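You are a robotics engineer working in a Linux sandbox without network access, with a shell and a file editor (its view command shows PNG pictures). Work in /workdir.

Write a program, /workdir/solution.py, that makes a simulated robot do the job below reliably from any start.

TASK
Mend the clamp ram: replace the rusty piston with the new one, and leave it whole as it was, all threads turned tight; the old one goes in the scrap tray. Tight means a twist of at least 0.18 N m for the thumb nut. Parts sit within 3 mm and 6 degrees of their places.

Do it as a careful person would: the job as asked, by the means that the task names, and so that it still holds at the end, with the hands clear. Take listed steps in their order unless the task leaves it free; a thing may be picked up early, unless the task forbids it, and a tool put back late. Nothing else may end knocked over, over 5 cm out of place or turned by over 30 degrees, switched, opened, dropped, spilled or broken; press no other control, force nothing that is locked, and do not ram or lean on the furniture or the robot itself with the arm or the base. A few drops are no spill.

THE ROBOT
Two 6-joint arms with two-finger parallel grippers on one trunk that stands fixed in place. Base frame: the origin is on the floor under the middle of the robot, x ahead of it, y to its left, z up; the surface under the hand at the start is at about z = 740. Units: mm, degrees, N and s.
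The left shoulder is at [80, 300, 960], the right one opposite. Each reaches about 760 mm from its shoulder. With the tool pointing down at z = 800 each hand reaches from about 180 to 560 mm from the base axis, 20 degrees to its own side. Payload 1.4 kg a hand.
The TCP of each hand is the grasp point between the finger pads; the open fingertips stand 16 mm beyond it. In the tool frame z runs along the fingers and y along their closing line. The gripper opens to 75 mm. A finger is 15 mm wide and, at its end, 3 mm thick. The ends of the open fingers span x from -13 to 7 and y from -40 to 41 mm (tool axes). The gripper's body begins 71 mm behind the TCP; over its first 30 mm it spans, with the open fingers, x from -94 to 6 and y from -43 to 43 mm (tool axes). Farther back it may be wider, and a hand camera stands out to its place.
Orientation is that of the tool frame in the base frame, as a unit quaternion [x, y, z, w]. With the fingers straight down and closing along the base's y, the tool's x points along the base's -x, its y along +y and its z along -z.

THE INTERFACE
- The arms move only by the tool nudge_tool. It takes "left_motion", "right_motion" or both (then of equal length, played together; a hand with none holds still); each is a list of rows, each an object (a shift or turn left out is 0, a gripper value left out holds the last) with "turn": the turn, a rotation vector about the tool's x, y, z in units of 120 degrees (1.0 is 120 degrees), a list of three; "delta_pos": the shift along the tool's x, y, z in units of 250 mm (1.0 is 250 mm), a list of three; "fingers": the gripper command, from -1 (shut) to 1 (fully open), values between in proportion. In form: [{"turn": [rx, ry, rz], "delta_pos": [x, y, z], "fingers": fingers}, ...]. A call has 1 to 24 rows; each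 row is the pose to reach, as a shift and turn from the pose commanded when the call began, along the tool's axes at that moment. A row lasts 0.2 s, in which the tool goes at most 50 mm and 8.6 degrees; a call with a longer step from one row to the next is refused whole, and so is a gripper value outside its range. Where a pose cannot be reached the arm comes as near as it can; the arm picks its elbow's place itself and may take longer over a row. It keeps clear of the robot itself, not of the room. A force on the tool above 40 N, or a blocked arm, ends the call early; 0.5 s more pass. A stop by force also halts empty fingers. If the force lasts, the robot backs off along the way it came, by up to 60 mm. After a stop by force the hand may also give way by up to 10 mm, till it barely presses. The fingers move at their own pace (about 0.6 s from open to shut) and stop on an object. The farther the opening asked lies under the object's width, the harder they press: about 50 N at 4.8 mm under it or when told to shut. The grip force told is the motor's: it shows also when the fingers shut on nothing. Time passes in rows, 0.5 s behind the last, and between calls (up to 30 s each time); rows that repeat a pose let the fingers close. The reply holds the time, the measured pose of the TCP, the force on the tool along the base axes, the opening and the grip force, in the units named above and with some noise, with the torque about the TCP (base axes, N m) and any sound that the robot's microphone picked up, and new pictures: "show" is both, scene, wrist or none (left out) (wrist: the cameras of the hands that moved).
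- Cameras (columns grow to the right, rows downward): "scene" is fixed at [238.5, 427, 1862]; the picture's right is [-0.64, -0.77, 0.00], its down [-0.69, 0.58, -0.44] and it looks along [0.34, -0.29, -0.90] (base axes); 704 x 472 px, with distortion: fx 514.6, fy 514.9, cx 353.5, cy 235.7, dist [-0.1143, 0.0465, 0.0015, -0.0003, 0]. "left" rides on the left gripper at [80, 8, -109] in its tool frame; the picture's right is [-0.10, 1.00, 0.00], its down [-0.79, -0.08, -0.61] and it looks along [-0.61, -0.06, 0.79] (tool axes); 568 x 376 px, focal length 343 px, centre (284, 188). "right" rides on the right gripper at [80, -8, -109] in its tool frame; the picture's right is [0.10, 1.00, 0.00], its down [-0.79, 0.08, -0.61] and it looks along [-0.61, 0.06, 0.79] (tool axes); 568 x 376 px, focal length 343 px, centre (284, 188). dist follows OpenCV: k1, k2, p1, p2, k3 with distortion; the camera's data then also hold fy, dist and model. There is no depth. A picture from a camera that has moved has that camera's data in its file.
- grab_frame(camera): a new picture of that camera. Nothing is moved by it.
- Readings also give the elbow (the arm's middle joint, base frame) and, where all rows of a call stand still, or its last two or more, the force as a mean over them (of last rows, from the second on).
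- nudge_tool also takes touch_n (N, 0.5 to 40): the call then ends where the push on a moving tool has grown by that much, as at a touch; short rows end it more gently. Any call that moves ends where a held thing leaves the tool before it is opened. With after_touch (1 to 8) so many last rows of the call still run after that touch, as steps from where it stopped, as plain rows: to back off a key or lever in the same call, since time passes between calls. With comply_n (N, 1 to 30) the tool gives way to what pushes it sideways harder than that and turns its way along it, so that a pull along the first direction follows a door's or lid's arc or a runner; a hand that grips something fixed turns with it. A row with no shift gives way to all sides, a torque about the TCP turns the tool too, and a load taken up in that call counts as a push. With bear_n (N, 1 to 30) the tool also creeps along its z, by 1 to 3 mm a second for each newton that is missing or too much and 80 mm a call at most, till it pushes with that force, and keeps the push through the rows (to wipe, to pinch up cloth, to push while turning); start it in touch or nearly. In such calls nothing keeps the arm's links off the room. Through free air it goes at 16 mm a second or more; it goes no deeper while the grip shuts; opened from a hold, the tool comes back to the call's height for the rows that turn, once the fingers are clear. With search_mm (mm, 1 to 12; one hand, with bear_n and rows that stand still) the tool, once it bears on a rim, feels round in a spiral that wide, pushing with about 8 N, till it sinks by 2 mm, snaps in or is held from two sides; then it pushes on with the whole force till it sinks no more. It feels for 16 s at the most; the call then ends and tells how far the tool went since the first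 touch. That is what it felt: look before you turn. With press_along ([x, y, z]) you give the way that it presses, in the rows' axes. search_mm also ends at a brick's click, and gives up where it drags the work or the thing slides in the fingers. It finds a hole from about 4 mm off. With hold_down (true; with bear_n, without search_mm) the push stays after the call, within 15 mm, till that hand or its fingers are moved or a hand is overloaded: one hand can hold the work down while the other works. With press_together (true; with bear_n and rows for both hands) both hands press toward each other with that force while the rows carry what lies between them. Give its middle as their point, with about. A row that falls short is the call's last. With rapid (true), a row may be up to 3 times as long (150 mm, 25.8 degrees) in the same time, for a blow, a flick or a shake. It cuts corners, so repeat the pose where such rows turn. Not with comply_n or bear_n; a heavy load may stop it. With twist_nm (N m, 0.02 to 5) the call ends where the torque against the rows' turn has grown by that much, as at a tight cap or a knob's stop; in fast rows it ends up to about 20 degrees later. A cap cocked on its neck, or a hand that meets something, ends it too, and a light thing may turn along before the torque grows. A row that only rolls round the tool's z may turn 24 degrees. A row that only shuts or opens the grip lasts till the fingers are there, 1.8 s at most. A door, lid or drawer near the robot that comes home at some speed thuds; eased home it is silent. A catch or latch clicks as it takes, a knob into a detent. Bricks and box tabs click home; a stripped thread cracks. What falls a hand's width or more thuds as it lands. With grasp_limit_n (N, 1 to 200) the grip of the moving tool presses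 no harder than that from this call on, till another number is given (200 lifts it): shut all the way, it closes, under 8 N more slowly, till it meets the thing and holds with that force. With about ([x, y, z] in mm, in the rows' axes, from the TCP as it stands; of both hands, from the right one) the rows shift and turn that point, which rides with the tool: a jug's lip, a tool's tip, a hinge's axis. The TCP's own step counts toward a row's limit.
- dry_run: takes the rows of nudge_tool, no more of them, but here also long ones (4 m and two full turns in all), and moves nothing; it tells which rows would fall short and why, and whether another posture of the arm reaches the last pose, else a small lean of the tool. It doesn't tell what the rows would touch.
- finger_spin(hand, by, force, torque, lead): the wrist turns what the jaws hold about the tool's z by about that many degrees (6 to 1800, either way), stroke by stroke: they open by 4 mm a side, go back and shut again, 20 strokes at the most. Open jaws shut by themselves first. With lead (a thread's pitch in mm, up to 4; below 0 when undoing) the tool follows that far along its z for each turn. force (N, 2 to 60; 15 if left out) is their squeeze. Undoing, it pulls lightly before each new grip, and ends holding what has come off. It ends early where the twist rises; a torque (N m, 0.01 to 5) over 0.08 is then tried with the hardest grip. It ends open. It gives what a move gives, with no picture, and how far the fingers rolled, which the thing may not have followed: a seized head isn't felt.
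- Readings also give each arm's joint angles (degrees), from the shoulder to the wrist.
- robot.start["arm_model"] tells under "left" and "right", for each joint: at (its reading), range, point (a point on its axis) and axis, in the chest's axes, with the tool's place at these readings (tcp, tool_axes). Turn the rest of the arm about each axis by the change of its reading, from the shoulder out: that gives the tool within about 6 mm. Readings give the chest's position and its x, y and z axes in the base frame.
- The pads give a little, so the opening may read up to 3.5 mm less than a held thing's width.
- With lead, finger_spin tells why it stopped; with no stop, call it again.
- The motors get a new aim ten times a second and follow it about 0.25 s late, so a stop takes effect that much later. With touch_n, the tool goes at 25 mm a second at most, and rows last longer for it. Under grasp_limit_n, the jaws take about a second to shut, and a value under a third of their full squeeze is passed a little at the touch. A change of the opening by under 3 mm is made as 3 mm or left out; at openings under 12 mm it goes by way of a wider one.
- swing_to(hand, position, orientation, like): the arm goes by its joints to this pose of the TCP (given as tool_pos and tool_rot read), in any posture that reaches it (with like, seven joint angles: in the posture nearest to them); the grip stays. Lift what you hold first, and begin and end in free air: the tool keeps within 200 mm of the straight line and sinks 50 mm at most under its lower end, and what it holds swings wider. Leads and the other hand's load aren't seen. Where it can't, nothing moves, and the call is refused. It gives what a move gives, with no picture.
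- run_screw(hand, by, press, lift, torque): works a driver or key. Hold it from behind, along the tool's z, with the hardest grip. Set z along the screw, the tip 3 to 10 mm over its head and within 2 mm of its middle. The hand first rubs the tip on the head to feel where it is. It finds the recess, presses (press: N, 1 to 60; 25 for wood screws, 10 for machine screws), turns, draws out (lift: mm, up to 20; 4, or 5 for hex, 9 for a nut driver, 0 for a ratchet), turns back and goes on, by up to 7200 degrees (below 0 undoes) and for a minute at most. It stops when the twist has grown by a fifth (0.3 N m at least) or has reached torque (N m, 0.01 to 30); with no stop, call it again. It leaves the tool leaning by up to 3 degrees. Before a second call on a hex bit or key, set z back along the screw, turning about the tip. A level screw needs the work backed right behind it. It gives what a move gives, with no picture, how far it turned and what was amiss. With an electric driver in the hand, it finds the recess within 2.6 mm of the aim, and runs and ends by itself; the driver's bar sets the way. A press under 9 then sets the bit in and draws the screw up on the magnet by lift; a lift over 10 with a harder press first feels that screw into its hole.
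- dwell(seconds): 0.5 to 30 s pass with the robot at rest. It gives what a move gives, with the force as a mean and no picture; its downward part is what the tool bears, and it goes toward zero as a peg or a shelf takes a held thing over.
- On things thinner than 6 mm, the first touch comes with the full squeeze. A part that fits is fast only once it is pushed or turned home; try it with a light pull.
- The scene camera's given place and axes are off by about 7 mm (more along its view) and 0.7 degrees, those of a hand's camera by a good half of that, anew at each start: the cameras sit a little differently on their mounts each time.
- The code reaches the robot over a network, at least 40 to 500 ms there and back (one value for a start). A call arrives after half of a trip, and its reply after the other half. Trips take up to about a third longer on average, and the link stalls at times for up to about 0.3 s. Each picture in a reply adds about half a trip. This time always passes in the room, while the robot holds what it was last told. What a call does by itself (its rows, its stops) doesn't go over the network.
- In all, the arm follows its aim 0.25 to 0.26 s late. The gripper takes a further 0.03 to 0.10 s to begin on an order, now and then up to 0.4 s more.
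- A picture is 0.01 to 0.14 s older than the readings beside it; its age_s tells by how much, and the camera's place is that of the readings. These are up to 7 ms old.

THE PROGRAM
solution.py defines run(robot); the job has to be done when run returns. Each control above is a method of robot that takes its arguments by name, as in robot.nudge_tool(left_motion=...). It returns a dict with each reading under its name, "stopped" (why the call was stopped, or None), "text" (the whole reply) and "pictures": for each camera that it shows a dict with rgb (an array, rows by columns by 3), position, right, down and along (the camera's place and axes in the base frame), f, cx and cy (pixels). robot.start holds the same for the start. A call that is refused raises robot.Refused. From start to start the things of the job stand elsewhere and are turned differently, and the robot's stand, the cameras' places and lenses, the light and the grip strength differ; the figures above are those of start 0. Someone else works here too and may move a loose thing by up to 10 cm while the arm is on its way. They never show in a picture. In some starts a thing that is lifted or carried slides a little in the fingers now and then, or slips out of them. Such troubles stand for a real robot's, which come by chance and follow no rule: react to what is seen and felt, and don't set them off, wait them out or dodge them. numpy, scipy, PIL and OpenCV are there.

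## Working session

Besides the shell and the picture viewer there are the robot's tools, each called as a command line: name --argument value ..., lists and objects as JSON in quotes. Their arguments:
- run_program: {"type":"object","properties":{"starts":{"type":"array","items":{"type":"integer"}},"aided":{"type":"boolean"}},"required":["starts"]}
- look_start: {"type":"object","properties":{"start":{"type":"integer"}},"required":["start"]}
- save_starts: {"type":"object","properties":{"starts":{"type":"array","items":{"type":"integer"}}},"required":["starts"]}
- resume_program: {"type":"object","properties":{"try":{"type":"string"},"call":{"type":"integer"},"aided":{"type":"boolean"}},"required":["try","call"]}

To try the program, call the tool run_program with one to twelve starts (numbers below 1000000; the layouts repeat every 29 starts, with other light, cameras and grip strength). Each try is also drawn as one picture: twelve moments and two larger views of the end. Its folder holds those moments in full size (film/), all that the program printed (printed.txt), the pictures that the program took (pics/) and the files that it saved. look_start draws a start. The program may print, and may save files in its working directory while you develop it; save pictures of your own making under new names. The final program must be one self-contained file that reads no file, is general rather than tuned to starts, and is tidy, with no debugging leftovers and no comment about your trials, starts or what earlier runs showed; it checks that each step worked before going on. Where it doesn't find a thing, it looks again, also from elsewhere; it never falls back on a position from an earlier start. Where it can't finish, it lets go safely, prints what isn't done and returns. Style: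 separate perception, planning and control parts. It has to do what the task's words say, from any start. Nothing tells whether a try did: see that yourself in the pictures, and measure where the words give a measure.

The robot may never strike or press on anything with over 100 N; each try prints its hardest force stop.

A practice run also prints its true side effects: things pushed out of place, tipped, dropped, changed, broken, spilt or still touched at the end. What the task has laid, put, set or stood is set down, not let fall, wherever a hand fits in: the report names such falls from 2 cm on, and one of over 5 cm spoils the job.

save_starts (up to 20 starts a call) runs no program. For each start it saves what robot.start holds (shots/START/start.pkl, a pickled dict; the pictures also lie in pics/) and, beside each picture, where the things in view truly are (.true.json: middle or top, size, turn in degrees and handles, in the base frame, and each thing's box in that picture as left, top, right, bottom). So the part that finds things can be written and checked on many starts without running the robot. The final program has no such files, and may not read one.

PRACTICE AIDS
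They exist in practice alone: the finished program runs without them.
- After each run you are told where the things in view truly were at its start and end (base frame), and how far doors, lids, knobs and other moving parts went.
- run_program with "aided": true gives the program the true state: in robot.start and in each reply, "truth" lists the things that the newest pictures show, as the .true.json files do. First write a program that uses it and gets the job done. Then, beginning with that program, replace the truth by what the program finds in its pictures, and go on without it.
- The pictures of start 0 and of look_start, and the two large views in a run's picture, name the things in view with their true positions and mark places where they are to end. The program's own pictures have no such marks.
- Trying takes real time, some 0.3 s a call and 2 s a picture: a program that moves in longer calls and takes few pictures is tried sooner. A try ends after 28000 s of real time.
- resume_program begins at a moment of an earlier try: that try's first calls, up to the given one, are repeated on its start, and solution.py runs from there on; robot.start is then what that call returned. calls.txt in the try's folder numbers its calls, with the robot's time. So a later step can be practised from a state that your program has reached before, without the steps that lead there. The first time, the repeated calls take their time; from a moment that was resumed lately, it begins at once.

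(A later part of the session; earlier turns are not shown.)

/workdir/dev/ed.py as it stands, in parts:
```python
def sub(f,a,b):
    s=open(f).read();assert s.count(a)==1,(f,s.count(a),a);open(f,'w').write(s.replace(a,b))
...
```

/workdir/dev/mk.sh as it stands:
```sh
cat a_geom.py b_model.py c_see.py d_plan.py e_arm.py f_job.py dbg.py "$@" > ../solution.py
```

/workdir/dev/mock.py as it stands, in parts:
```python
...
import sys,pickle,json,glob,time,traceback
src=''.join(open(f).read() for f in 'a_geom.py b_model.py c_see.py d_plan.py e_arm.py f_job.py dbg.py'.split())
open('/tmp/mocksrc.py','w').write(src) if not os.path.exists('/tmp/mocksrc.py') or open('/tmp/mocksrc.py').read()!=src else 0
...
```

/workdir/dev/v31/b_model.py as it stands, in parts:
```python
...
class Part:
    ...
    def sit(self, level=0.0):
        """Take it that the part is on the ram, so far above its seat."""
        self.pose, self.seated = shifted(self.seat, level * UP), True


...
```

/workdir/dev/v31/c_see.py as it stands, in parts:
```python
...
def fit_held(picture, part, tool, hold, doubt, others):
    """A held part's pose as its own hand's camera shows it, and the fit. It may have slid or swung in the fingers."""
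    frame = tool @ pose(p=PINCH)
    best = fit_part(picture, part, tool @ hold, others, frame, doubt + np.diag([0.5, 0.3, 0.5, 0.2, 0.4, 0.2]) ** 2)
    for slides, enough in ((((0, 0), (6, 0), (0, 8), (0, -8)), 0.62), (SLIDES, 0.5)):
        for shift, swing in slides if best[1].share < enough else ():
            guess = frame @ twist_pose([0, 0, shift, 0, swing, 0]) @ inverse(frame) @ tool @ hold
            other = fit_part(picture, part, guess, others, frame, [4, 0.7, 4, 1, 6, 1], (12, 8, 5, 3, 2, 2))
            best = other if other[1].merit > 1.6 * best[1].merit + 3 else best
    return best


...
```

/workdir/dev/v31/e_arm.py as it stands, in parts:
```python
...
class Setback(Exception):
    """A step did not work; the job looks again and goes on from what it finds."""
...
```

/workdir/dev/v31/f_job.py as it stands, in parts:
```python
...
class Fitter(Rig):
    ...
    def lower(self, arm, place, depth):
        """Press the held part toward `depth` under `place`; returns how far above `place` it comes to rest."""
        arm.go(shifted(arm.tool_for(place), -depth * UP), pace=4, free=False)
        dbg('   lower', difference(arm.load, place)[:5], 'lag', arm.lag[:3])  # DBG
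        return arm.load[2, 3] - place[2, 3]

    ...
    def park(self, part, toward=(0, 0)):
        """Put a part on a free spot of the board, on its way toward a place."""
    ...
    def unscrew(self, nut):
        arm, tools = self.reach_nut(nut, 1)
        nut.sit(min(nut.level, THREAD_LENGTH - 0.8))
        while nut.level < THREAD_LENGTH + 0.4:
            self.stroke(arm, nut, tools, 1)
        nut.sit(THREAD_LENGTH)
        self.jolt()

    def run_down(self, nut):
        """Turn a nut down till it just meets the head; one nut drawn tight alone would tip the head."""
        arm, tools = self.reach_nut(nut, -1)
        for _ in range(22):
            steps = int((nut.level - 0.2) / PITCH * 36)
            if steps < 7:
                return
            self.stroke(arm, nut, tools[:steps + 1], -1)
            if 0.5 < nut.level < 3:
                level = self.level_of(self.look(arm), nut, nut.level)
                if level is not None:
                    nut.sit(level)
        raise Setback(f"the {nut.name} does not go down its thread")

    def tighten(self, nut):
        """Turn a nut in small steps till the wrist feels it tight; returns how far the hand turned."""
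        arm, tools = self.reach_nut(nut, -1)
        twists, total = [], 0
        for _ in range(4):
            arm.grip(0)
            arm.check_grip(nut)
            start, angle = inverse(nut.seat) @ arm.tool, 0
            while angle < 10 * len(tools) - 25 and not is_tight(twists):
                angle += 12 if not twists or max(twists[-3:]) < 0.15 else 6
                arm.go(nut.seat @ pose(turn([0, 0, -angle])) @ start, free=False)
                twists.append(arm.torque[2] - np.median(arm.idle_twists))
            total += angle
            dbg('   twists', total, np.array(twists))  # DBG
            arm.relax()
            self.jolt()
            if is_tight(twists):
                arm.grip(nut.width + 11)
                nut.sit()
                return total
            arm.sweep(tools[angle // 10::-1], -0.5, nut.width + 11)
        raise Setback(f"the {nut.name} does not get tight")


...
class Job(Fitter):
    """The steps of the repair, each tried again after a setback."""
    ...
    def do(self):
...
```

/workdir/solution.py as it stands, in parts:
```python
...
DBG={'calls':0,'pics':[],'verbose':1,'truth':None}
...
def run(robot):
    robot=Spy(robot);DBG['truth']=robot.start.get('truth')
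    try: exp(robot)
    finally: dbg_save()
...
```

```bash
cd /workdir/dev; cat a_geom.py b_model.py; cat dbg.py x0.py x1.py ed.py mk_m.sh
```

```text
"""Mend the clamp ram: strip it, swap the rusty piston for the new one, and build it up again.

All places are kept in the ram's own frame (origin under its middle, on the board; y along its head).
The hand cameras fit solid models to their pictures, which both finds the parts and calibrates the arms.
"""
import copy
import functools
import itertools

import cv2
import numpy as np
from scipy.spatial.distance import cdist
from scipy.spatial.transform import Rotation

# ======================================================================================================
# Geometry
# ======================================================================================================

UP = np.array([0.0, 0.0, 1.0])


def turn(vector):
    """Rotation matrix of a rotation vector given in degrees."""
    return cv2.Rodrigues(np.radians(np.asarray(vector, float)))[0]


def turn_vector(R):
    return np.degrees(Rotation.from_matrix(R).as_rotvec())


def pose(R=None, p=(0, 0, 0)):
    T = np.eye(4)
    if R is not None:
        T[:3, :3] = R
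    T[:3, 3] = p
    return T


def inverse(T):
    return pose(T[:3, :3].T, -T[:3, :3].T @ T[:3, 3])


def apply(T, points):
    return np.asarray(points, float) @ T[:3, :3].T + T[:3, 3]


def shifted(T, shift):
    return pose(T[:3, :3], T[:3, 3] + shift)


def twist_pose(x):
    return pose(turn(x[3:]), x[:3])


def difference(A, B):
    """Shift (mm) and turn (degrees) that take pose B to pose A, along the outer frame's axes."""
    return np.r_[A[:3, 3] - B[:3, 3], turn_vector(A[:3, :3] @ B[:3, :3].T)]


def moved(T, x):
    return pose(turn(x[3:]) @ T[:3, :3], T[:3, 3] + x[:3])


def length(v):
    return float(np.linalg.norm(v))


def wrap(angle, period=360.0):
    return (angle + period / 2) % period - period / 2


def heading_of(T):
    return float(np.degrees(np.arctan2(T[1, 0], T[0, 0])))


def tilt_of(T):
    return float(np.degrees(np.arccos(np.clip(T[2, 2], -1, 1))))


def nearest_axes(T, axes, is_round):
    """The axes of a part's pose, turned about their z as its shape allows to be nearest to `axes`."""
    R = T[:3, :3].T @ axes
    spin = np.degrees(np.arctan2(R[1, 0] - R[0, 1], R[0, 0] + R[1, 1]))
    return T[:3, :3] @ turn([0, 0, spin if is_round else 180 * round(spin / 180)])


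def hand_axes(heading, lean=0.0):
    """Fingers down with the camera behind them, facing `heading`, tips swung forward by `lean`."""
    return turn([0, 0, heading]) @ turn([0, -lean, 0]) @ np.diag([-1.0, 1.0, -1.0])


def ramp(x, low, high):
    return np.clip((x - low) / (high - low), 0, 1)


class Solid:
    """An upright box or cylinder of one colour. The edges of a `blind` solid are not looked for."""

    def __init__(self, is_round, centre, half, heights, colour, blind=False):
        self.is_round, self.colour, self.blind = is_round, colour, blind
        self.centre = np.array([centre[0], centre[1], sum(heights) / 2])
        self.half = np.array([half[0], half[1], (heights[1] - heights[0]) / 2])

    def distance(self, points):
        d = np.abs(points - self.centre) - self.half
        if self.is_round:
            d = np.c_[np.linalg.norm(points[:, :2] - self.centre[:2], axis=1) - self.half[0], d[:, 2]]
        return np.linalg.norm(np.maximum(d, 0), axis=1) + np.minimum(d.max(1), 0)

    def entry(self, origin, rays):
        """Depth (infinite at a miss) and face number where each ray enters the solid."""
        o = origin - self.centre
        with np.errstate(all="ignore"):
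            a, b = (-self.half - o) / rays, (self.half - o) / rays
            near, far = np.minimum(a, b), np.maximum(a, b)
            if self.is_round:
                square, mixed = (rays[:, :2] ** 2).sum(1), rays[:, :2] @ o[:2]
                root = np.sqrt(mixed ** 2 - square * (o[:2] @ o[:2] - self.half[0] ** 2))
                near[:, :2], far[:, :2] = ((-mixed - root) / square)[:, None], ((root - mixed) / square)[:, None]
            depth = near.max(1)
            return np.where((depth < far.min(1)) & (depth > 0), depth, np.inf), near.argmax(1)

    def edges(self, eye, gap):
        """Points `gap` apart on the edges and on the outline seen from `eye`, and their tangents."""
        points, tangents, lines = [], [], []
        if self.is_round:
            radius = self.half[0]
            t = np.linspace(0, 2 * np.pi, max(12, int(2 * np.pi * radius / gap)), endpoint=False)
            for z in (-self.half[2], self.half[2])[self.colour == "hole":]:
                points.append(np.c_[radius * np.cos(t), radius * np.sin(t), np.full(len(t), z)])
                tangents.append(np.c_[-np.sin(t), np.cos(t), 0 * t])
            e = eye[:2] - self.centre[:2]
            if length(e) > radius:
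                for side in (-1, 1):
                    a = np.arctan2(e[1], e[0]) + side * np.arccos(radius / length(e))
                    lines.append((radius * np.array([np.cos(a), np.sin(a), 0]), 2))
        else:
            for axis in range(3):
                for signs in ((0, 1, 1), (0, 1, -1), (0, -1, 1), (0, -1, -1)):
                    lines.append((np.roll(signs, axis) * self.half, axis))
        for middle, axis in lines:
            count = max(2, int(2 * self.half[axis] / gap))
            t = (2 * (np.arange(count) + 0.5) / count - 1) * self.half[axis]
            points.append(middle + np.outer(t, np.eye(3)[axis]))
            tangents.append(np.tile(np.eye(3)[axis], (count, 1)))
        return np.vstack(points) + self.centre, np.vstack(tangents)


def gap_to(points, bodies):
    """Least distance of points from bodies (solids, pose), as far as it matters."""
    least = 60.0
    for solids, T in bodies:
        local = apply(inverse(T), points)
        local = local[np.linalg.norm(local - [0, 0, 50], axis=1) < 125 + least]
        if len(local):
            least = min([least] + [solid.distance(local).min() for solid in solids])
    return least


def block(half_x, half_y, bottom, top, colour, at=(0, 0), blind=False):
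    return Solid(False, at, (half_x, half_y), (bottom, top), colour, blind)


def drum(radius, bottom, top, colour, at=(0, 0), blind=False):
    return Solid(True, at, (radius, radius), (bottom, top), colour, blind)


def hole(radius, level, at=(0, 0)):
    return drum(radius, level - 0.02, level + 0.02, "hole", at)


# ======================================================================================================
# What the things are like (mm; each from its own foot)
# ======================================================================================================

STUD_Y, STUD_TOP, BARREL_TOP, BORE_FLOOR = 45.0, 127.0, 96.0, 30.0
HEAD_SPIGOT, HEAD_HEIGHT, NUT_HEIGHT, PAD_HEIGHT, PISTON_HEIGHT = 6.0, 20.8, 17.7, 25.0, 128.0
HEAD_SEAT = BARREL_TOP - HEAD_SPIGOT
NUT_SEAT = HEAD_SEAT + HEAD_HEIGHT
ROD_TOP = BORE_FLOOR + PISTON_HEIGHT
PAD_SEAT = 144.3

BARREL = [block(53.3, 73.3, 0, 14.8, "blue"), block(26.7, 57.1, 14.8, 27.5, "blue"),
          drum(23.75, 27.5, BARREL_TOP, "steel"), block(10, 4, 16, 26, "brass", (36, 0), blind=True)]
for _s in (-1, 1):
    BARREL += [drum(2.85, 27.5, STUD_TOP, "steel", (0, _s * STUD_Y)),
               drum(4, 14.8, 18, "steel", (42.1, _s * 60)), drum(4, 14.8, 18, "steel", (-42.1, _s * 60)),
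               block(6.5, 54.5, 0, 11.8, "dark", (_s * 61.5, 0), blind=True),
               block(39.5, 6.5, 0, 11.8, "dark", (0, _s * 81.5), blind=True)]
BARREL += [hole(20.95, BARREL_TOP)]
HEAD = [block(24.93, 57.4, HEAD_SPIGOT, HEAD_HEIGHT, "blue"), drum(19, 0, HEAD_SPIGOT, "blue", blind=True),
        hole(6.45, HEAD_HEIGHT), hole(3.4, HEAD_HEIGHT, (0, STUD_Y)), hole(3.4, HEAD_HEIGHT, (0, -STUD_Y))]
NUT = [drum(7.2, 0, 6.9, "brass"), drum(12.77, 6.9, NUT_HEIGHT, "brass"), hole(3.25, NUT_HEIGHT)]
PAD = [drum(14.75, 0, 16.4, "red"), drum(16.85, 16.4, 23.1, "red"), drum(14.5, 23.1, PAD_HEIGHT, "red", blind=True)]
OLD_PISTON, NEW_PISTON = ([drum(19, 0, 20.5, colour), drum(5.9, 20.5, 125.7, colour),
                           drum(4.45, 125.7, PISTON_HEIGHT, colour)] for colour in ("rust", "steel"))
NEW_PISTON += [drum(19.02, 3.7, 16.3, "rust")]
TRAY_FLOOR, TRAY_SHAPE = 4.0, block(55, 85, 0, 30, "yellow")
TRAY = [block(55, 85, 0, TRAY_FLOOR, "yellow")]
for _s in (-1, 1):
    TRAY += [block(1.5, 85, 0, 30, "yellow", (_s * 53.5, 0)), block(55, 1.5, 0, 30, "yellow", (0, _s * 83.5))]
BOARD_LEVEL, TABLE = 752.0, -12.0
BOARD = block(160, 410, TABLE, 0, "grey", (70, 0))
PITCH, THREAD_LENGTH = 1.0, 6.0

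# The hand cameras in the tool frame, and one finger's outline from its root to its tip and back.
MOUNT = {hand: pose(Rotation.from_matrix([[-0.0975 * side, -0.787, -0.6092], [0.9952, -0.077 * side, -0.0597 * side],
                                          [0, -0.6121, 0.7908]]).as_matrix(), (80, 7.8 * side, -109.1))
         for hand, side in (("left", 1), ("right", -1))}
FINGER = np.array([[6, 23.49, -49], [6, 20.71, -42], [6, 16.49, -32], [6, 11.42, -20], [6, 7.36, -10], [6, 5.64, 0],
                   [6, 4.19, 8], [6, 2.74, 16], [6, -0.03, 16], [-4.78, -0.03, 16], [-12.74, 0.07, 8],
                   [-19.68, 0.17, 0], [-29.04, 0.9, -10], [-38.03, 1.5, -20], [-46.8, 2.07, -30]])
PINCH, FULL_OPENING, FULL_SQUEEZE = np.array([-2.0, 0.0, 8.0]), 75.0, 200


class Part:
    """A loose part: its shape, how it is handled, its seat on the ram, and where it is known to be.

    It is gripped `grips[0]` above its foot, or `grips[1]` if it has fallen over, to one of the `tilts`.
    Up to `guided` above its seat it is still on its rod or in its bore; within `play` of its seat it counts as home.
    Its weight draws the arm down by up to `sag`.
    """

    def __init__(self, name, solids, width, grips, seat, guided, tilts=(0,), sag=0, squeeze=FULL_SQUEEZE):
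        self.name, self.solids, self.width, self.grips, self.tilts = name, solids, width, grips, tilts
        self.seat, self.guided, self.sag, self.squeeze = pose(p=seat), guided - seat[2], sag, squeeze
        self.outline = np.vstack([solid.edges(UP, 6)[0] for solid in solids])
        self.height, self.radius = self.outline[:, 2].max(), np.hypot(*self.outline.T[:2]).max()
        self.mark = max(solids, key=lambda solid: solid.half[0])
        self.is_round, self.least_seen = self.mark.is_round, min(0.4 * len(self.outline), 80)
        self.play = 5.0 if self.height > 100 else 2.5
        self.pose, self.seated, self.last_seen = self.seat, True, None

    @property
    def body(self):
        return self.solids, self.pose

    @property
    def level(self):
        return self.pose[2, 3] - self.seat[2, 3]

    @property
    def top(self):
        return apply(self.pose, self.outline)[:, 2].max()

    @property
    def upright(self):
        return tilt_of(self.pose) < 20

    def resting(self, tilt, yaw=0.0):
        """Its pose when it touches level ground so tilted, with its widest piece over the origin."""
        R = turn([0, 0, yaw]) @ turn([0, tilt, 0])
        return pose(R, -(self.outline @ R[2]).min() * UP - R @ self.mark.centre * [1, 1, 0])

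    def is_over_seat(self, T):
        return length((T[:2, 3] - self.seat[:2, 3])) < 4 + self.play

    def lose(self):
        self.last_seen, self.pose, self.seated = self.pose[:3, 3], None, False

    def sit(self, level=0.0):
        """Take it that the part is on the ram, so far above its seat."""
        self.pose, self.seated = shifted(self.seat, level * UP), True


class Scene:
    """What is known of the things. The pad is held gently, since its socket has to stay round."""

    def __init__(self):
        self.pad = Part("rubber pad", PAD, 33.4, (17.5, 16.5), (0, 0, PAD_SEAT), ROD_TOP, (0, 83, 180), squeeze=10)
        self.nuts = [Part(f"{name} thumb nut", NUT, 25.4, (14, 10), (0, y, NUT_SEAT), STUD_TOP, (0, 51, 90, 180))
                     for name, y in (("left", STUD_Y), ("right", -STUD_Y))]
        self.head = Part("ram head", HEAD, 49.8, (14.5, 14.5), (0, 0, HEAD_SEAT), ROD_TOP, sag=14)
        self.old, self.new = (Part(name, solids, 11.4, (106, 80), (0, 0, BORE_FLOOR), BARREL_TOP, (0, 97, 80, 55), 14)
                              for name, solids in (("rusty piston", OLD_PISTON), ("new piston", NEW_PISTON)))
        self.tray = Part("scrap tray", TRAY, 110, (), (0, 0, 0), 0)
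        self.parts = [self.pad, *self.nuts, self.head, self.old, self.new, self.tray]
        self.bad_spots = []
        for part in (self.new, self.tray):
            part.pose, part.seated = None, False

    def ram(self, but=None):
        return [(BARREL, np.eye(4))] + [part.body for part in self.parts if part.seated and part is not but]

    def loose(self, but=None):
        return [part.body for part in self.parts if not part.seated and part.pose is not None and part is not but]

    def bodies(self, but=None):
        return self.ram(but) + self.loose(but)


import pickle,os,sys,time
np.set_printoptions(suppress=True,linewidth=220,precision=2)
DBG={'calls':0,'pics':[],'verbose':1,'truth':None}
def dbg(*a):
    print(*[round(float(x),2) if isinstance(x,(float,np.floating)) else x for x in a])
def dbg_call(arm,what,options,opening,n):
    r=arm.reply
    DBG.setdefault('log',[]).append((DBG['calls'],arm.hand,arm.want,arm.side,arm.q,r['stopped'],options,n,arm.force,arm.torque,arm.opening,arm.model.slack))
    extra={k:v for k,v in r.items() if not(k.startswith(('left_','right_','chest','stopped in')) or k in('text','pictures','truth','time','stopped') or 'allow' in k)}
    if DBG['verbose'] or r['stopped'] or extra:
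        dbg(f"[{DBG['calls']}]",r['time'],arm.hand[0],what,n,options or '',np.ravel(opening)[-1] if opening is not None else '','p',np.round(arm.tool[:3,3],1),'F',np.round(arm.force,1),'Tz',arm.torque[2],'w',arm.opening,arm.squeeze,(r['stopped'] or '')[:90],extra or '')
def dbg_picture(arm,p):
    p.n=DBG['calls'];DBG['pics'].append({'n':p.n,'hand':arm.hand,'opening':arm.opening,'mount':arm.mount,'camera':p.camera,'q':p.q,'fits':[],'truth':DBG['truth']})
def dbg_fit(name,p,fit,targets):
    if DBG['pics']: DBG['pics'][-1]['fits'].append((name,[([(s.is_round,s.centre,s.half,s.colour,s.blind) for s in so],fit.correction@T) for so,T in targets],fit.share,fit.found))
    dbg(f"[{DBG['calls']}]   fit",name,fit.share,fit.found,np.sqrt(np.diag(fit.covariance)))
class Spy:
    def __init__(s,r): s.r=r;s.start=r.start;s.Refused=r.Refused
    def __getattr__(s,n):
        f=getattr(s.r,n)
        def g(**k):
            o=f(**k)
            if n!='dry_run': DBG['calls']+=1
            if 'truth' in o: DBG['truth']=o['truth']
            return o
        return g
def dbg_save():
    pickle.dump(DBG['pics'],open('pics.pkl','wb'));pickle.dump(DBG.get('log'),open('log.pkl','wb'))
def truth(name):
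    return [(np.array(t['centre']),t['yaw'],t['tilt']) for t in DBG['truth'] if t['name']==name]
class _P(pickle.Pickler):
    def persistent_id(s,o):
        if isinstance(o,Spy): return 'robot'
        if isinstance(o,type) and globals().get(o.__name__) is o and o.__module__==Spy.__module__: return 'c:'+o.__name__
        if isinstance(o,list):
            for k in('BARREL','HEAD','NUT','PAD','OLD_PISTON','NEW_PISTON','TRAY'):
                if globals().get(k) is o: return 'c:'+k
def dbg_checkpoint(name,state):
    _P(open(f'ck_{name}.pkl','wb')).dump((DBG['calls'],DBG['truth'],state));print('CHECKPOINT',name,'call',DBG['calls'])
def dbg_restore(robot,run,name):
    import glob
    class U(pickle.Unpickler):
        def persistent_load(s,p): return robot if p=='robot' else globals()[p[2:]]
    DBG['calls'],DBG['truth'],state=U(open(glob.glob(f'/workdir/runs/{run}*/ck_{name}.pkl')[0],'rb')).load();return state
def dbg_true(job,part):
    if not DBG['truth'] or part.pose is None: return
    B=DBG.setdefault('c',truth('ram barrel')[0][0]*[1,1,0]+752*UP if truth('ram barrel') else None)
    if B is None: del DBG['c'];return
    mine=apply(part.pose,[0,0,part.height/2]);T=truth(part.name.replace('left ','').replace('right ',''))
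    if T:
        t=min(T,key=lambda t:length(t[0]-B-mine));dbg('      true',part.name,t[0]-B,t[1],t[2],'mine',np.round(mine,1),heading_of(part.pose),tilt_of(part.pose))
def run(robot):
    robot=Spy(robot);DBG['truth']=robot.start.get('truth')
    try: exp(robot)
    finally: dbg_save()
def exp(robot):
    Job(robot).do()
def sub(f,a,b):
    s=open(f).read();assert s.count(a)==1,(f,s.count(a),a);open(f,'w').write(s.replace(a,b))
def rep(f,a,b,new):
    s=open(f).read();assert s.count(a)==1,(f,s.count(a),a);i=s.index(a);j=s.index(b,i) if b else len(s);open(f,'w').write(s[:i]+new+s[j:])
# mk_m.sh "lay seed slips moves" ... : run mocks two at a time
printf '%s\n' "$@" | xargs -P2 -I{} sh -c 'f=/tmp/m/$(echo {} | tr " " _).txt; timeout 900 python3 mock.py {} > $f 2>&1; (grep -a "^Setback\|^@@ slip\|^@@ moved\|Error" $f | uniq -c | cut -c4-110 | head -${N:-12}; grep -a RESULT $f) > $f.s; cat $f.s'
```

```bash
cd /workdir/dev; cat d_plan.py; cat e_arm.py
```

```text
# ======================================================================================================
# Planning
# ======================================================================================================

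JOINTS = [0, 1, 3, 4, 5, 6]
JERK = np.array([0.07, 0.1, 0.17, 0.17, 0.15, 0.15])
SAFE_LEVEL = PISTON_HEIGHT + 20


class Kinematics:
    """The arm as its motors read it, in the base frame."""

    def __init__(self, start, hand):
        model, chest = start["arm_model"][hand], pose(np.array(start["chest axes"]).T, start["chest position"])
        self.rest = np.array(model["at"])[JOINTS]
        self.stops = np.array(model["range"])[JOINTS].T
        self.low, self.high = self.stops[0] + [2, 2, 26, 2, 2, 2], self.stops[1] - 1.5
        self.points = apply(chest, np.array(model["point"])[JOINTS])
        axes = np.array(model["axis"])[JOINTS] @ chest[:3, :3].T
        self.axes = axes / np.linalg.norm(axes, axis=1)[:, None]
        self.tool = chest @ pose(Rotation.from_matrix(np.array(model["tool_axes"]).T).as_matrix(), model["tcp"])

    def chain(self, q):
        """Tool pose, and its change (mm and degrees) for each degree of each joint."""
        R, p, points, axes = np.eye(3), np.zeros(3), np.empty((6, 3)), np.empty((6, 3))
        for i in range(6):
            points[i], axes[i] = R @ self.points[i] + p, R @ self.axes[i]
            R = R @ turn(self.axes[i] * (q[i] - self.rest[i]))
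            p = points[i] - R @ self.points[i]
        T = pose(R, p) @ self.tool
        return T, np.vstack([np.radians(np.cross(axes, T[:3, 3] - points)).T, axes.T])

    def forward(self, q):
        return self.chain(q)[0]

    def refine(self, q, T, trust=1.0):
        """The joint angles that agree best with readings of them and of the tool's pose."""
        now, J = self.chain(q)
        return q + np.linalg.solve(J.T @ J + trust * np.eye(6), J.T @ difference(T, now))

    def guess(self, T):
        """Joint angles of the usual elbow-up posture, roughly."""
        reach = T[:3, 3] - 200 * T[:3, 2] - 44 * T[:3, 0] - self.points[0]
        bearing = np.degrees(np.arctan2(reach[1], reach[0]))
        q = self.rest.copy()
        q[0] = bearing * self.axes[0, 2]
        q[5] = np.clip(wrap(heading_of(T[:, 1:]) - 90 - bearing) * self.axes[5, 2], -110, 110)
        return q

    def solve(self, T, q=None, offsets=0.0):
        """Joint readings for a tool pose, and what is left of the error. Out of reach, the tool rather leans."""
        q, weight, last = np.array(self.guess(T) if q is None else q, float), np.repeat([1, 0.7], 3), np.inf
        for _ in range(40):
            now, J = self.chain(q + offsets)
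            error, J = difference(T, now) * weight, J * weight[:, None]
            if length(error) < 0.005 or abs(last - length(error)) < 0.001:
                break
            last = length(error)
            for _ in range(3):
                step = np.linalg.solve(J.T @ J + 0.004 * np.eye(6), J.T @ error)
                stuck = (q <= self.low) & (step < 0) | (q >= self.high) & (step > 0)
                if not stuck.any():
                    break
                J[:, stuck] = 0
            q = np.clip(q + step * min(1, 25 / (np.abs(step).max() + 1e-9)), self.low, self.high)
        return q, length(error)


class Calibration:
    """The arm as it truly stands in the ram's frame, kept by a Kalman filter over sightings of the ram.

    Its state: the joints' offsets, the base's pose, the joints' play, the hand's offset, and an error of the last
    sighting's surroundings that fades with distance. `slack` tells on which side of its play each joint lies.
    """

    LOCAL = np.array([0.5, 0.5, 0.5, 0.15, 0.15, 0.15])
    SIGMA = np.r_[2, 2, 2, 3, 3, 3, 30, 30, 15, 1, 1, 5, np.full(6, 0.05), 1.5, 1, 1.5, 0.6, 0.6, 0.3, LOCAL]

    def __init__(self, kinematics, base):
        self.kinematics, self.nominal, self.slack = kinematics, base, np.zeros(6)
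        self.x = np.r_[np.zeros(12), 0.12, 0.04, 0.02, 0.05, 0.06, 0.06, np.zeros(12)]
        self.covariance, self.seen_at, self.sightings = np.diag(self.SIGMA ** 2), base, 0

    @property
    def base(self):
        return twist_pose(self.x[6:12]) @ self.nominal

    def follow(self, q, path):
        """Take in that the motors went from `q` through these postures."""
        for step in np.diff([q] + list(path), axis=0):
            self.slack = np.clip(self.slack + step / 0.12, -1, 1)

    def jolt(self, size=0.7):
        """Allow for the ram having shifted by about so many millimetres."""
        self.covariance[[6, 7, 11], [6, 7, 11]] += (size * np.array([1, 1, 0.7])) ** 2

    def nearness(self, T):
        apart = difference(T, self.seen_at)
        return np.exp(-(length(apart[:3]) / 150) ** 2 - (length(apart[3:]) / 60) ** 2)

    def plain(self, q, x):
        tool = self.kinematics.forward(q + x[:6] - x[12:18] * self.slack)
        return twist_pose(x[6:12]) @ self.nominal @ tool @ twist_pose(x[18:24])

    def forward(self, q):
        T = self.plain(q, self.x)
        return moved(T, self.x[24:] * self.nearness(T))

    def add(self, q, tool, covariance):
        """Take in that the tool was seen at `tool` while the joints read `q`."""
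        keep = np.r_[np.ones(24), np.full(6, 0.9 * self.nearness(tool))]
        prior = self.x = self.x * keep
        P = self.covariance * np.outer(keep, keep) + np.diag((1 - keep ** 2) * self.SIGMA ** 2)
        for _ in range(3):
            now = moved(self.plain(q, self.x), self.x[24:])
            H = np.array([difference(moved(self.plain(q, x), x[24:]), now) for x in self.x + np.eye(30) / 100]).T * 100
            gain = P @ H.T @ np.linalg.inv(H @ P @ H.T + covariance + np.diag((self.LOCAL / 4) ** 2))
            self.x = prior + gain @ (difference(tool, now) + H @ (self.x - prior))
        self.covariance, self.seen_at, self.sightings = P - gain @ H @ P, tool, self.sightings + 1

    def solve(self, T, q=None):
        """Joint readings that put the tool at T, and their margin to the limits (below 0: out of reach)."""
        goal = inverse(self.base) @ moved(T, -self.x[24:] * self.nearness(T)) @ inverse(twist_pose(self.x[18:24]))
        q, error = self.kinematics.solve(goal, q, self.x[:6] - self.x[12:18] * self.slack)
        margin = np.minimum(q - self.kinematics.low, self.kinematics.high - q).min()
        return q, (margin if error < 0.1 else -error)


@functools.lru_cache(None)
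def hand_points(opening):
    """Points on the hand's surface, in the tool frame."""
    points = []
    for z in np.r_[np.arange(16, -33, -4), -40, -48, -56, -64]:
        back = np.interp(z, np.r_[-70, FINGER[:8:-1, 2]], np.r_[-80, FINGER[:8:-1, 0]])
        thickness = np.interp(z, FINGER[:8, 2], FINGER[:8, 1])
        for x in np.linspace(back, 6, int((6 - back) / (5 if z > -33 else 12)) + 2):
            points += [(x, side * (opening / 2 + y), z) for side in (1, -1) for y in (0, thickness)]
    for low, high in (((-94, -55, -101), (6, 55, -71)), ((-80, -35, -240), (-8, 35, -101)),
                      ((52, -32, -136), (106, 32, -90)), ((6, -15, -150), (52, 15, -115))):
        grid = np.meshgrid(*[np.linspace(a, b, int((b - a) / 22) + 2) for a, b in zip(low, high)])
        points += list(np.stack(grid, -1).reshape(-1, 3))
    return np.array(points, float)


def clearance(points, bodies):
    """Least distance of points from the table, the board and the bodies."""
    return min(points[:, 2].min() - TABLE, BOARD.distance(points).min(), gap_to(points, bodies))


def holds(part, lean, grip_height, pinch=PINCH):
    """The ways to hold a part with the fingers leaning so far from its axis: its poses in the tool frame."""
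    return [inverse(pose(R, grip_height * UP - R @ pinch))
            for R in (hand_axes(heading, lean) for heading in ((90,) if part.is_round else (90, -90)))]


def room_for(part):
    return min(FULL_OPENING, part.width + 22)


def best_stance(model, part, hold, place, rise, bodies, any_turn=False, step=15):
    """The easiest tool pose that has a held part at `place` and can lift it by `rise`: (cost, pose), or None."""
    options = []
    for spin in range(0, 360, step) if part.is_round or any_turn else (0,):
        tool = place @ pose(turn([0, 0, spin])) @ inverse(hold)
        if tool[2, 2] > 0 or part.is_round and abs(tool[2, 1]) > 0.06 + abs(hold[1, 2]):
            continue
        if any_turn and gap_to(apply(tool @ hold, part.outline), bodies) < 14:
            continue
        q, margin = model.solve(tool)
        if margin > 1:
            margin = min(margin, model.solve(shifted(tool, (rise + part.sag) * UP), q)[1])
        if margin > 1:
            options.append((12 / min(margin + 1, 12) + abs(q[5]) / 90 + abs(q[4] - 90) / 60, tool))
    best = None
    for cost, tool in sorted(options, key=lambda option: option[0]):
        if best is not None and best[0] < cost + 1:
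            break
        points = apply(tool, hand_points(room_for(part)))
        gap = min(clearance(points + height * UP, bodies) for height in (0, 20, 45))
        body = clearance(points[hand_points(room_for(part))[:, 2] < -35], bodies)
        cost += 8 / min(gap, 8) + 3 * (1 - min(body, 30) / 30) if gap > 1.5 and body > 8 else np.inf
        if cost < (np.inf if best is None else best[0]):
            best = cost, tool
    return best


def best_grasp(models, scene, part, goal=None, rise=0.0):
    """Hand, hold and tool pose to take an upright part with, such that it can also be put at `goal`; or None."""
    bodies, best = scene.bodies(but=part), None
    for lean in (0, 8, 16, 24, 32, 40, 50, 60):
        if best is not None and best[0] < 5 + lean / 8:
            break
        for (hand, model), hold in itertools.product(models.items(), holds(part, lean, part.grips[0])):
            take = best_stance(model, part, hold, part.pose, part.guided * part.seated + 25, bodies)
            put = take and (best_stance(model, part, hold, goal, rise, bodies) if goal is not None else take)
            if put and (best is None or take[0] + put[0] + lean / 8 < best[0]):
                best = take[0] + put[0] + lean / 8, hand, hold, take[1]
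    return best and best[1:]


def righting_grasp(models, scene, part):
    """Hand, hold and tool pose to take a fallen part with, the fingers as nearly along its axis as they can be."""
    bodies = scene.bodies(but=part)
    for gain, shallow in itertools.product((38, 30, 22, 14, 6, -4, -14), (0, 2.5, 5)):
        options = []
        for (hand, model), sign in itertools.product(models.items(), (1, -1)):
            pinch = PINCH + shallow * np.array([0.5, 0, 1])
            hold = holds(part, sign * (tilt_of(part.pose) - gain), part.grips[1], pinch)[0]
            take = best_stance(model, part, hold, part.pose, 50, bodies, step=5)
            if take:
                options.append((take[0], hand, hold, take[1]))
        if options:
            return min(options, key=lambda option: option[0])[1:]
    return None


def parking_places(model, scene, part, hold, toward):
    """Free spots on the board for a held part, upright or else as nearly so as it can be: its poses, the best first."""
    taken, shoulder = scene.bodies(but=part), apply(model.base, model.kinematics.points[0])
    x, y = np.meshgrid(*[np.arange(-half + 40, half - 39, 20) for half in BOARD.half[:2]])
    spots = np.c_[x.ravel(), y.ravel(), 0 * x.ravel()] + BOARD.centre * [1, 1, 0]
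    room, inside = np.full(len(spots), np.inf), (BOARD.half - np.abs(spots - BOARD.centre))[:, :2].min(1)
    for solids, T in taken:
        for solid in solids:
            local = apply(inverse(T), spots) * [1, 1, 0] + solid.centre * UP
            room = np.minimum(room, solid.distance(local) - min(0.3 * (solid.centre[2] + solid.half[2]), 25))
    for spot in scene.bad_spots:
        room = np.minimum(room, np.linalg.norm((spots - spot)[:, :2], axis=1) - 30)
    reach = np.linalg.norm((spots - shoulder)[:, :2], axis=1)
    cost = (2 * np.maximum(0, 35 + part.radius - room) + 0.7 * np.maximum(0, 80 - inside)
            + np.maximum(0, np.abs(reach - 320) - 50) / 3 + np.hypot(*spots.T[:2]) / 8 - spots[:, :2] @ toward / 1000)
    order = [i for i in np.argsort(cost) if room[i] > part.mark.half[0] + 12 and reach[i] < 600]
    along = -hold[2, :3]
    for tilt in np.arange(0, np.degrees(np.arccos(along[2])) + 1, 8):
        rest = pose(turn(tilt * np.cross(along, UP) / (length(along[:2]) + 1e-9)))
        rest[2, 3] -= apply(rest, part.outline)[:, 2].min()
        upright_hold = hold @ inverse(rest)
        overhang = max(0, 2 - apply(inverse(upright_hold), hand_points(room_for(part)))[:, 2].min())
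        if overhang < 8:
            for i in order[::2]:
                stance = best_stance(model, part, upright_hold, pose(p=spots[i] + overhang * UP), 60, taken, True)
                if stance:
                    yield stance[1] @ hold


def best_strokes(models, scene, nut):
    """Hand and tool poses for the longest stroke round a nut, anticlockwise; or None."""
    bodies, best = scene.bodies(but=nut), None
    for lean in (16, 8, 0, 24):
        hold = holds(nut, lean, nut.grips[0])[0]
        for hand, model in models.items():
            run, last = [], None
            for spin in range(0, 720, 10):
                if spin < 360:
                    tool = nut.seat @ pose(turn([0, 0, spin])) @ inverse(hold)
                    q, margin = model.solve(shifted(tool, (THREAD_LENGTH + 2) * UP))
                    usable = margin > 1.5 and clearance(apply(tool, hand_points(nut.width + 11)), bodies) > 2
                    run.append((usable, q, tool))
            count = 0
            for i in range(72):
                usable, q, tool = run[i % 36]
                count = (count + 1 if last is not None and np.abs(q - last).max() < 30 else 1) if usable else 0
                last = q
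                merit = count - lean / 6
                if count > 4 and (best is None or merit > best[0]):
                    tools = [run[k % 36][2] for k in range(i + 1 - count, i + 1)]
                    merit -= 5 * (model.solve(shifted(tools[count // 2], 40 * UP))[1] < 1)
                    best = (merit, hand, tools) if best is None or merit > best[0] else best
    return best and best[1:]


def looking(axes, target, distance):
    """The tool pose with these axes whose camera has `target` just under the fingertips, that far away."""
    return pose(axes, target - axes @ (np.array([80, 0, -109]) + distance * np.array([-0.5, 0, 0.866])))


def viewpoint(model, target, distance, swing, bodies):
    """A safe tool pose from which the camera looks at `target`, about so far off and so far round; or None."""
    away = target[:2] - apply(model.base, model.kinematics.points[0])[:2]
    bearing = np.degrees(np.arctan2(away[1], away[0]))
    for share, lean, extra in itertools.product((1, 0.6, 0), (0, 10, 20, -10, 30, -20, 40, 50), (0, 40, 90)):
        tool = looking(hand_axes(bearing + share * swing, lean), target, distance + extra)
        points = apply(tool, hand_points(75))
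        if points[:, 2].min() > SAFE_LEVEL - 10 and clearance(points, bodies) > 20 and model.solve(tool)[1] > 3:
            return tool
    return None


def sideline(model, target, side, other):
    """A tool pose from which the camera sees `target` from its arm's side, clear of the `other` hand's points."""
    for distance, swing, lean in itertools.product((370, 410, 450, 500), (90, 75, 60), (25, 35, 45)):
        tool = looking(hand_axes(heading_of(model.base) - side * swing, lean), target, distance)
        points = apply(tool, hand_points(75))
        if points[:, 2].min() > SAFE_LEVEL and cdist(points, other).min() > 55 and model.solve(tool)[1] > 3:
            return tool
    return None


def side_steps(model, tool):
    """Shifts that the hand can make from a pose, a little upward and without turning."""
    shifts = [turn([0, 0, bearing]) @ [size, 0, 15] for size in (60, 110, 160) for bearing in range(0, 360, 30)]
    return [shift for shift in shifts if model.solve(shifted(tool, shift))[1] > 1]


def straight(model, q, goal):
    """Postures on the straight way from a posture to a tool pose."""
    start, path = model.forward(q), []
    way = difference(goal, start)
    count = int(max(length(way[:3]) / 12, length(way[3:]) / 5)) + 1
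    for i in range(1, count + 1):
        q = model.solve(moved(start, way * i / count), q)[0]
        path.append(q)
    return path


def gentlest_step(J, miss):
    """A joint step that takes up a small miss with few joints, since each joint that moves does so with a jerk."""
    options = []
    for used in itertools.product((0, 1), repeat=6):
        A = J * used
        step = np.linalg.solve(A.T @ A + 0.02 * np.eye(6), A.T @ miss)
        options.append((length(miss - A @ step) ** 2 + length(A * JERK) ** 2 if any(used) else np.inf, step))
    return min(options, key=lambda option: option[0])[1]


def wiggle(model, q, goal, centre, radius, swing):
    """Postures that carry a held part once round a small circle and swing it about its upright, back to `goal`."""
    path = []
    for t in np.linspace(0, 1, 13)[1:]:
        size, angle = min(1, 6 * t, 8 * (1 - t)), 2 * np.pi * 1.25 * t + 5 * radius
        x = size * np.array([radius * np.cos(angle), radius * np.sin(angle), 0, 0, 0, swing * np.sin(4 * np.pi * t)])
        q = model.solve(moved(pose(p=centre), x) @ pose(p=-centre) @ goal, q)[0]
        path.append(q)
    return path


def route(model, q, goal, points, bodies):
    """Postures that lead up, across at a safe height, and down to `goal`; or None. `points` outline hand and load."""
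    start, end = model.forward(q), model.solve(goal)[0]
    for level in np.arange(SAFE_LEVEL, SAFE_LEVEL + 161, 20):
        up, down = (straight(model, posture, shifted(T, UP * max(0, level - apply(T, points)[:, 2].min())))
                    for posture, T in ((q, start), (end, goal)))
        count = int(np.abs(down[-1] - up[-1]).max() / 3) + 2
        across = list(np.linspace(up[-1], down[-1], count)[1:])
        outlines = (apply(model.forward(posture), points) for posture in across[::2])
        if all(p[:, 2].min() > SAFE_LEVEL - 8 and clearance(p, bodies) > 14 for p in outlines):
            return up + across + down[-2::-1] + [end]
    return None


# ======================================================================================================
# Control
# ======================================================================================================


class Setback(Exception):
    """A step did not work; the job looks again and goes on from what it finds."""


class Arm:
    """One arm, moved in the ram's frame.

    The joints are soft and have friction. So the posture commanded (`aim`) leads the one wanted (`want`) by their
    `sag`, and by DRAG to the `side` on which each last moved. A part is pressed by wanting it beyond what it touches.
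    """

    DRAG = np.array([0.2, 0.5, 0.25, 0.25, 0.25, 0.2])

    def __init__(self, robot, hand):
        self.robot, self.hand = robot, hand
        self.kinematics = Kinematics(robot.start, hand)
        self.model = Calibration(self.kinematics, pose(p=-BOARD_LEVEL * UP))
        self.mount, self.part, self.hold, self.doubt, self.limit = MOUNT[hand], None, None, None, FULL_SQUEEZE
        self.idle_twists = [0.05]
        self.take(robot.start)
        self.aim, self.want, self.side, self.sag = self.q, self.q, np.zeros(6), np.zeros(6)
        self.restart()

    def take(self, reply):
        """Keep the readings of a reply."""
        name, self.reply = self.hand + "_", reply
        read = pose(Rotation.from_quat(reply[name + "tool_rot"]).as_matrix(), reply[name + "tool_pos"])
        self.q = self.kinematics.refine(np.array(reply[name + "joint angles"])[JOINTS], read)
        self.opening, self.squeeze = reply[name + "grip_width"], reply[name + "grip_force"]
        self.force = self.model.base[:3, :3] @ reply[name + "contact_force"]
        self.torque = self.model.base[:3, :3] @ reply[name + "torque"]

    @property
    def tool(self):
        return self.model.forward(self.q)

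    @property
    def load(self):
        """Where the held part is."""
        return self.tool @ self.hold

    @property
    def level(self):
        """How high the held part is over its seat."""
        return self.load[2, 3] - self.part.seat[2, 3]

    @property
    def lag(self):
        """How far the tool is from where it is wanted."""
        return difference(self.tool, self.model.forward(self.want))

    def aim_for(self, q):
        return np.clip(q + self.DRAG * self.side + self.sag, *self.kinematics.stops)

    def restart(self):
        """Command the present posture outright, which ends any push and any doubt about what is commanded."""
        self.want, self.side = self.q, np.zeros(6)
        self.aim = self.aim_for(self.q)
        T = self.kinematics.forward(self.aim)
        try:
            self.take(self.robot.swing_to(hand=self.hand, position=T[:3, 3].tolist(),
                                          orientation=Rotation.from_matrix(T[:3, :3]).as_quat().tolist(),
                                          like=np.insert(self.aim, 2, 0).tolist()))
        except self.robot.Refused as refusal:  # DBG
            dbg('REFUSED', refusal)  # DBG
        except self.robot.Refused:
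            pass
        dbg_call(self, 'restart', {}, None, 0)  # DBG
        self.accept()

    def send(self, aims, opening=None, **options):
        """Command joint postures, a row each."""
        start, rows = inverse(self.kinematics.forward(self.aim)), []
        for aim in aims:
            step = start @ self.kinematics.forward(aim)
            rows.append({"turn": (turn_vector(step[:3, :3]) / 120).tolist(), "delta_pos": (step[:3, 3] / 250).tolist()})
            if opening is not None:
                rows[-1]["fingers"] = float(np.clip(2 * opening / FULL_OPENING - 1, -1, 1))
        try:
            self.take(self.robot.nudge_tool(**{self.hand + "_motion": rows}, **options))
            stop = self.reply["stopped"] or next((key for key in self.reply if "out of reach" in key), None)
        except self.robot.Refused as refusal:
            stop = str(refusal)
        self.aim = aims[-1]
        dbg_call(self, 'nudge', options, opening, len(rows))  # DBG
        left_tool = "left the tool" in (stop or "")
        if stop:
            self.restart()
        if self.part and (self.opening < 4 or left_tool):
            part, self.part = self.part, None
            part.pose = self.load
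            part.lose()
            raise Setback(f"the {part.name} slipped out of the fingers")
        if stop and not left_tool:
            raise Setback(f"the {self.hand} arm was stopped ({stop})")

    def play(self, postures, opening=None, free=True, **options):
        """Take the joints through these postures, a row each. A `free` move is not meant to touch anything."""
        for first in range(0, len(postures), 24):
            aims, before = [], self.q
            for q in postures[first:first + 24]:
                self.side = self.side + (np.sign(q - self.want) - self.side) * ramp(np.abs(q - self.want), 0.01, 0.1)
                self.want = q
                aims.append(self.aim_for(q))
            self.send(aims, opening, **options)
            self.model.follow(before, np.array(postures[first:first + 24]) + self.q - self.want)
            if free and length(self.lag[:3]) > 22:
                raise Setback(f"the {self.hand} hand met something")
        if free:
            self.accept()

    def accept(self):
        """Take the present posture as the one that was meant, and put what is left over down to sag."""
        self.side = np.clip(self.side + np.clip((self.want - self.q) / 2, -0.1, 0.1) / self.DRAG, -1.5, 1.5)
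        self.want, self.sag = self.q, np.clip(self.aim - self.q - self.DRAG * self.side, -2.5, 2.5)
        dbg('         sag', self.sag)  # DBG

    def relax(self):
        """Take back the push on what the tool touches."""
        self.want = self.q
        self.send(np.linspace(self.aim, self.aim_for(self.q), 3)[1:])

    def spaced(self, path, pace, sweep=6.0):
        """Postures along a path of postures, at most `pace` mm and `sweep` degrees a row, easing in and out."""
        path = np.array([self.want] + list(path))
        poses = [self.kinematics.forward(q) for q in path]
        steps = [difference(b, a) for a, b in zip(poses, poses[1:])]
        cost = np.array([max(length(s[:3]) / pace, length(s[3:]) / sweep, np.abs(d).max() / (sweep + 1), 1e-3)
                         for s, d in zip(steps, np.diff(path, axis=0))])
        marks = np.r_[0, np.cumsum(cost)]
        count = int(np.ceil(marks[-1])) + (2 if marks[-1] > 1.5 else 0)
        speeds = np.minimum(1, np.minimum(np.arange(1, count + 1), np.arange(count, 0, -1)) / 3)
        at = np.cumsum(speeds) / speeds.sum() * marks[-1]
        return list(np.array([np.interp(at, marks, joint) for joint in path.T]).T)

    def go(self, goal, opening=None, pace=20, free=True):
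        """Move the tool straight to a pose."""
        self.play(self.spaced(straight(self.model, self.want, goal), pace), opening, free)

    def rise(self, height, pace=10, free=True):
        self.go(shifted(self.model.forward(self.want), height * UP), pace=pace, free=free)

    def steer(self, place, height, pace):
        """Want the held part `height` above `place`, making up for how far it has drifted off that upright."""
        goal = moved(self.model.forward(self.want) @ self.hold, 0.8 * difference(place, self.load))
        goal[2, 3] = place[2, 3] + height
        self.go(goal @ inverse(self.hold), pace=pace, free=False)

    def grip(self, opening, squeeze=FULL_SQUEEZE):
        options = {} if squeeze == self.limit else {"grasp_limit_n": squeeze}
        self.limit = squeeze
        self.play([self.want] * (2 if squeeze == FULL_SQUEEZE else 6), opening, free=False, **options)

    def check_grip(self, part):
        if not 0.7 * part.width < self.opening < part.width + 3:
            part.lose()
            raise Setback(f"the fingers missed the {part.name}")

    def tool_for(self, place):
        """The tool pose that has the held part at `place`; a round part keeps its present turn."""
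        return pose(nearest_axes(place, self.load[:3, :3], self.part.is_round), place[:3, 3]) @ inverse(self.hold)

    def wiggle(self, radius, swing):
        goal = self.model.forward(self.want)
        self.play(wiggle(self.model, self.want, goal, self.load[:3, 3], radius, swing), free=False)

    def sweep(self, tools, level, opening):
        """Open or shut the fingers, then turn the hand quickly through the tool poses, raised by `level`."""
        path = [self.want]
        for tool in tools:
            path.append(self.model.solve(shifted(tool, level * UP), path[-1])[0])
        self.play([path[1]] * 2 + path[3:-1:2] + [path[-1]] * (1 + (opening == 0)), opening, free=False, rapid=True)
        if opening:
            if length(self.lag[:3]) > 9:
                raise Setback("the fingers met something")
            self.accept()

    def settle(self, goal, point, slack, tries=6):
        """Work the joints through their friction till the tool's `point` is where `goal` has it.

        `slack` is what may be left sideways, in height, in tilt and in heading.
        """
        at, weight, pushed = pose(p=point), 1 / np.array(slack)[[0, 0, 1, 2, 2, 3]], np.zeros(3)
        goal = self.model.forward(self.model.solve(goal, self.want)[0])
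        for attempt in range(tries + 1):
            miss = difference(goal @ at, self.tool @ at)
            dbg('      settle', miss)  # DBG
            pushed += miss[:3] * (attempt > 0)
            if length(pushed) > 18 and length(miss[:3]) > 6:
                raise Setback(f"the {self.hand} hand met something")
            miss *= weight
            if attempt == tries or max(length(miss[:2]), abs(miss[2]), length(miss[3:5]), abs(miss[5])) < 1:
                return
            J = np.array([difference(self.model.forward(q) @ at, self.tool @ at) for q in self.q + np.eye(6)]).T
            self.play(self.spaced([self.want + gentlest_step(J * weight[:, None], miss)], 10))

    def picture(self):
        picture = Picture(self.robot.grab_frame(camera=self.hand)["pictures"][self.hand])
        self.q = picture.q = self.kinematics.refine(self.q, picture.told_pose @ inverse(MOUNT[self.hand]), 0.001)
        picture.hide_hand(self.mount, self.opening)
        picture.camera = self.tool @ self.mount
        dbg_picture(self, picture)  # DBG
        return picture
```

```bash
cd /workdir/dev; cat > /tmp/e.py <<'E'
from ed import *
sub('c_see.py','''            best = other if other[1].merit > 1.6 * best[1].merit + 3 else best
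''','''            if other[1].found > part.least_seen and other[1].merit > 1.6 * best[1].merit + 3:
                best = other
''')
sub('f_job.py','''        twists, total = [], 0
        for _ in range(4):''','''        twists, total = [], 0
        for _ in range(8):''')
sub('f_job.py','''                    nut.sit(level)
        raise Setback(f"the {nut.name} does not go down its thread")''','''                    nut.sit(level)
        self.unscrew(nut)
        self.park(nut)
        raise Setback(f"the {nut.name} does not go down its thread")''')
E
PYTHONPATH=. python3 /tmp/e.py
cat > mkfinal.py <<'E'
import re
src=''.join(open(f).read() for f in 'a_geom.py b_model.py c_see.py d_plan.py e_arm.py f_job.py'.split())
src=''.join(l for l in src.splitlines(True) if not l.rstrip().endswith('# DBG'))
src=src.rstrip('\n')+'\n\n\ndef run(robot):\n    Job(robot).do()\n'
src=re.sub(r'\n{4,}','\n\n\n',src)
assert 'dbg' not in src.lower()
open('../solution.py','w').write(src)
print(len(src.splitlines()),'lines; long:',[i+1 for i,l in enumerate(src.splitlines()) if len(l)>120])
compile(src,'solution.py','exec')
names=set(re.findall(r'^\s*(?:def|class) (\w+)',src,re.M))|set(re.findall(r'\b([A-Z][A-Z_]{2,})\b',src))
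print('used once:',[n for n in sorted(names) if len(re.findall(r'\b'+n+r'\b',src))<2])
E
python3 mkfinal.py; mkdir -p /tmp/m; sh mk_m.sh "3 11 0 0" "9 12 2 1"
```

```text
1904 lines; long: []
used once: ['BORDER_REPLICATE', 'INTER_AREA', 'INTER_LINEAR', 'INTER_NEAREST', 'MORPH_ELLIPSE']
   1 @@ slip ram head 174 -> [114.2   23.23   0.  ] 0
   1 Setback: the ram head slipped out of the fingers
   1 Setback: the rusty piston slipped out of the fingers
   7 Setback: no hand can get at the ram head
RESULT ['9', '12', '2', '1'] [485. 160.] FAIL sim 557 cpu 77 {'HIT right rusty piston': 177}
RESULT ['3', '11', '0', '0'] [435. 110.] OK sim 937 cpu 99 {}
```

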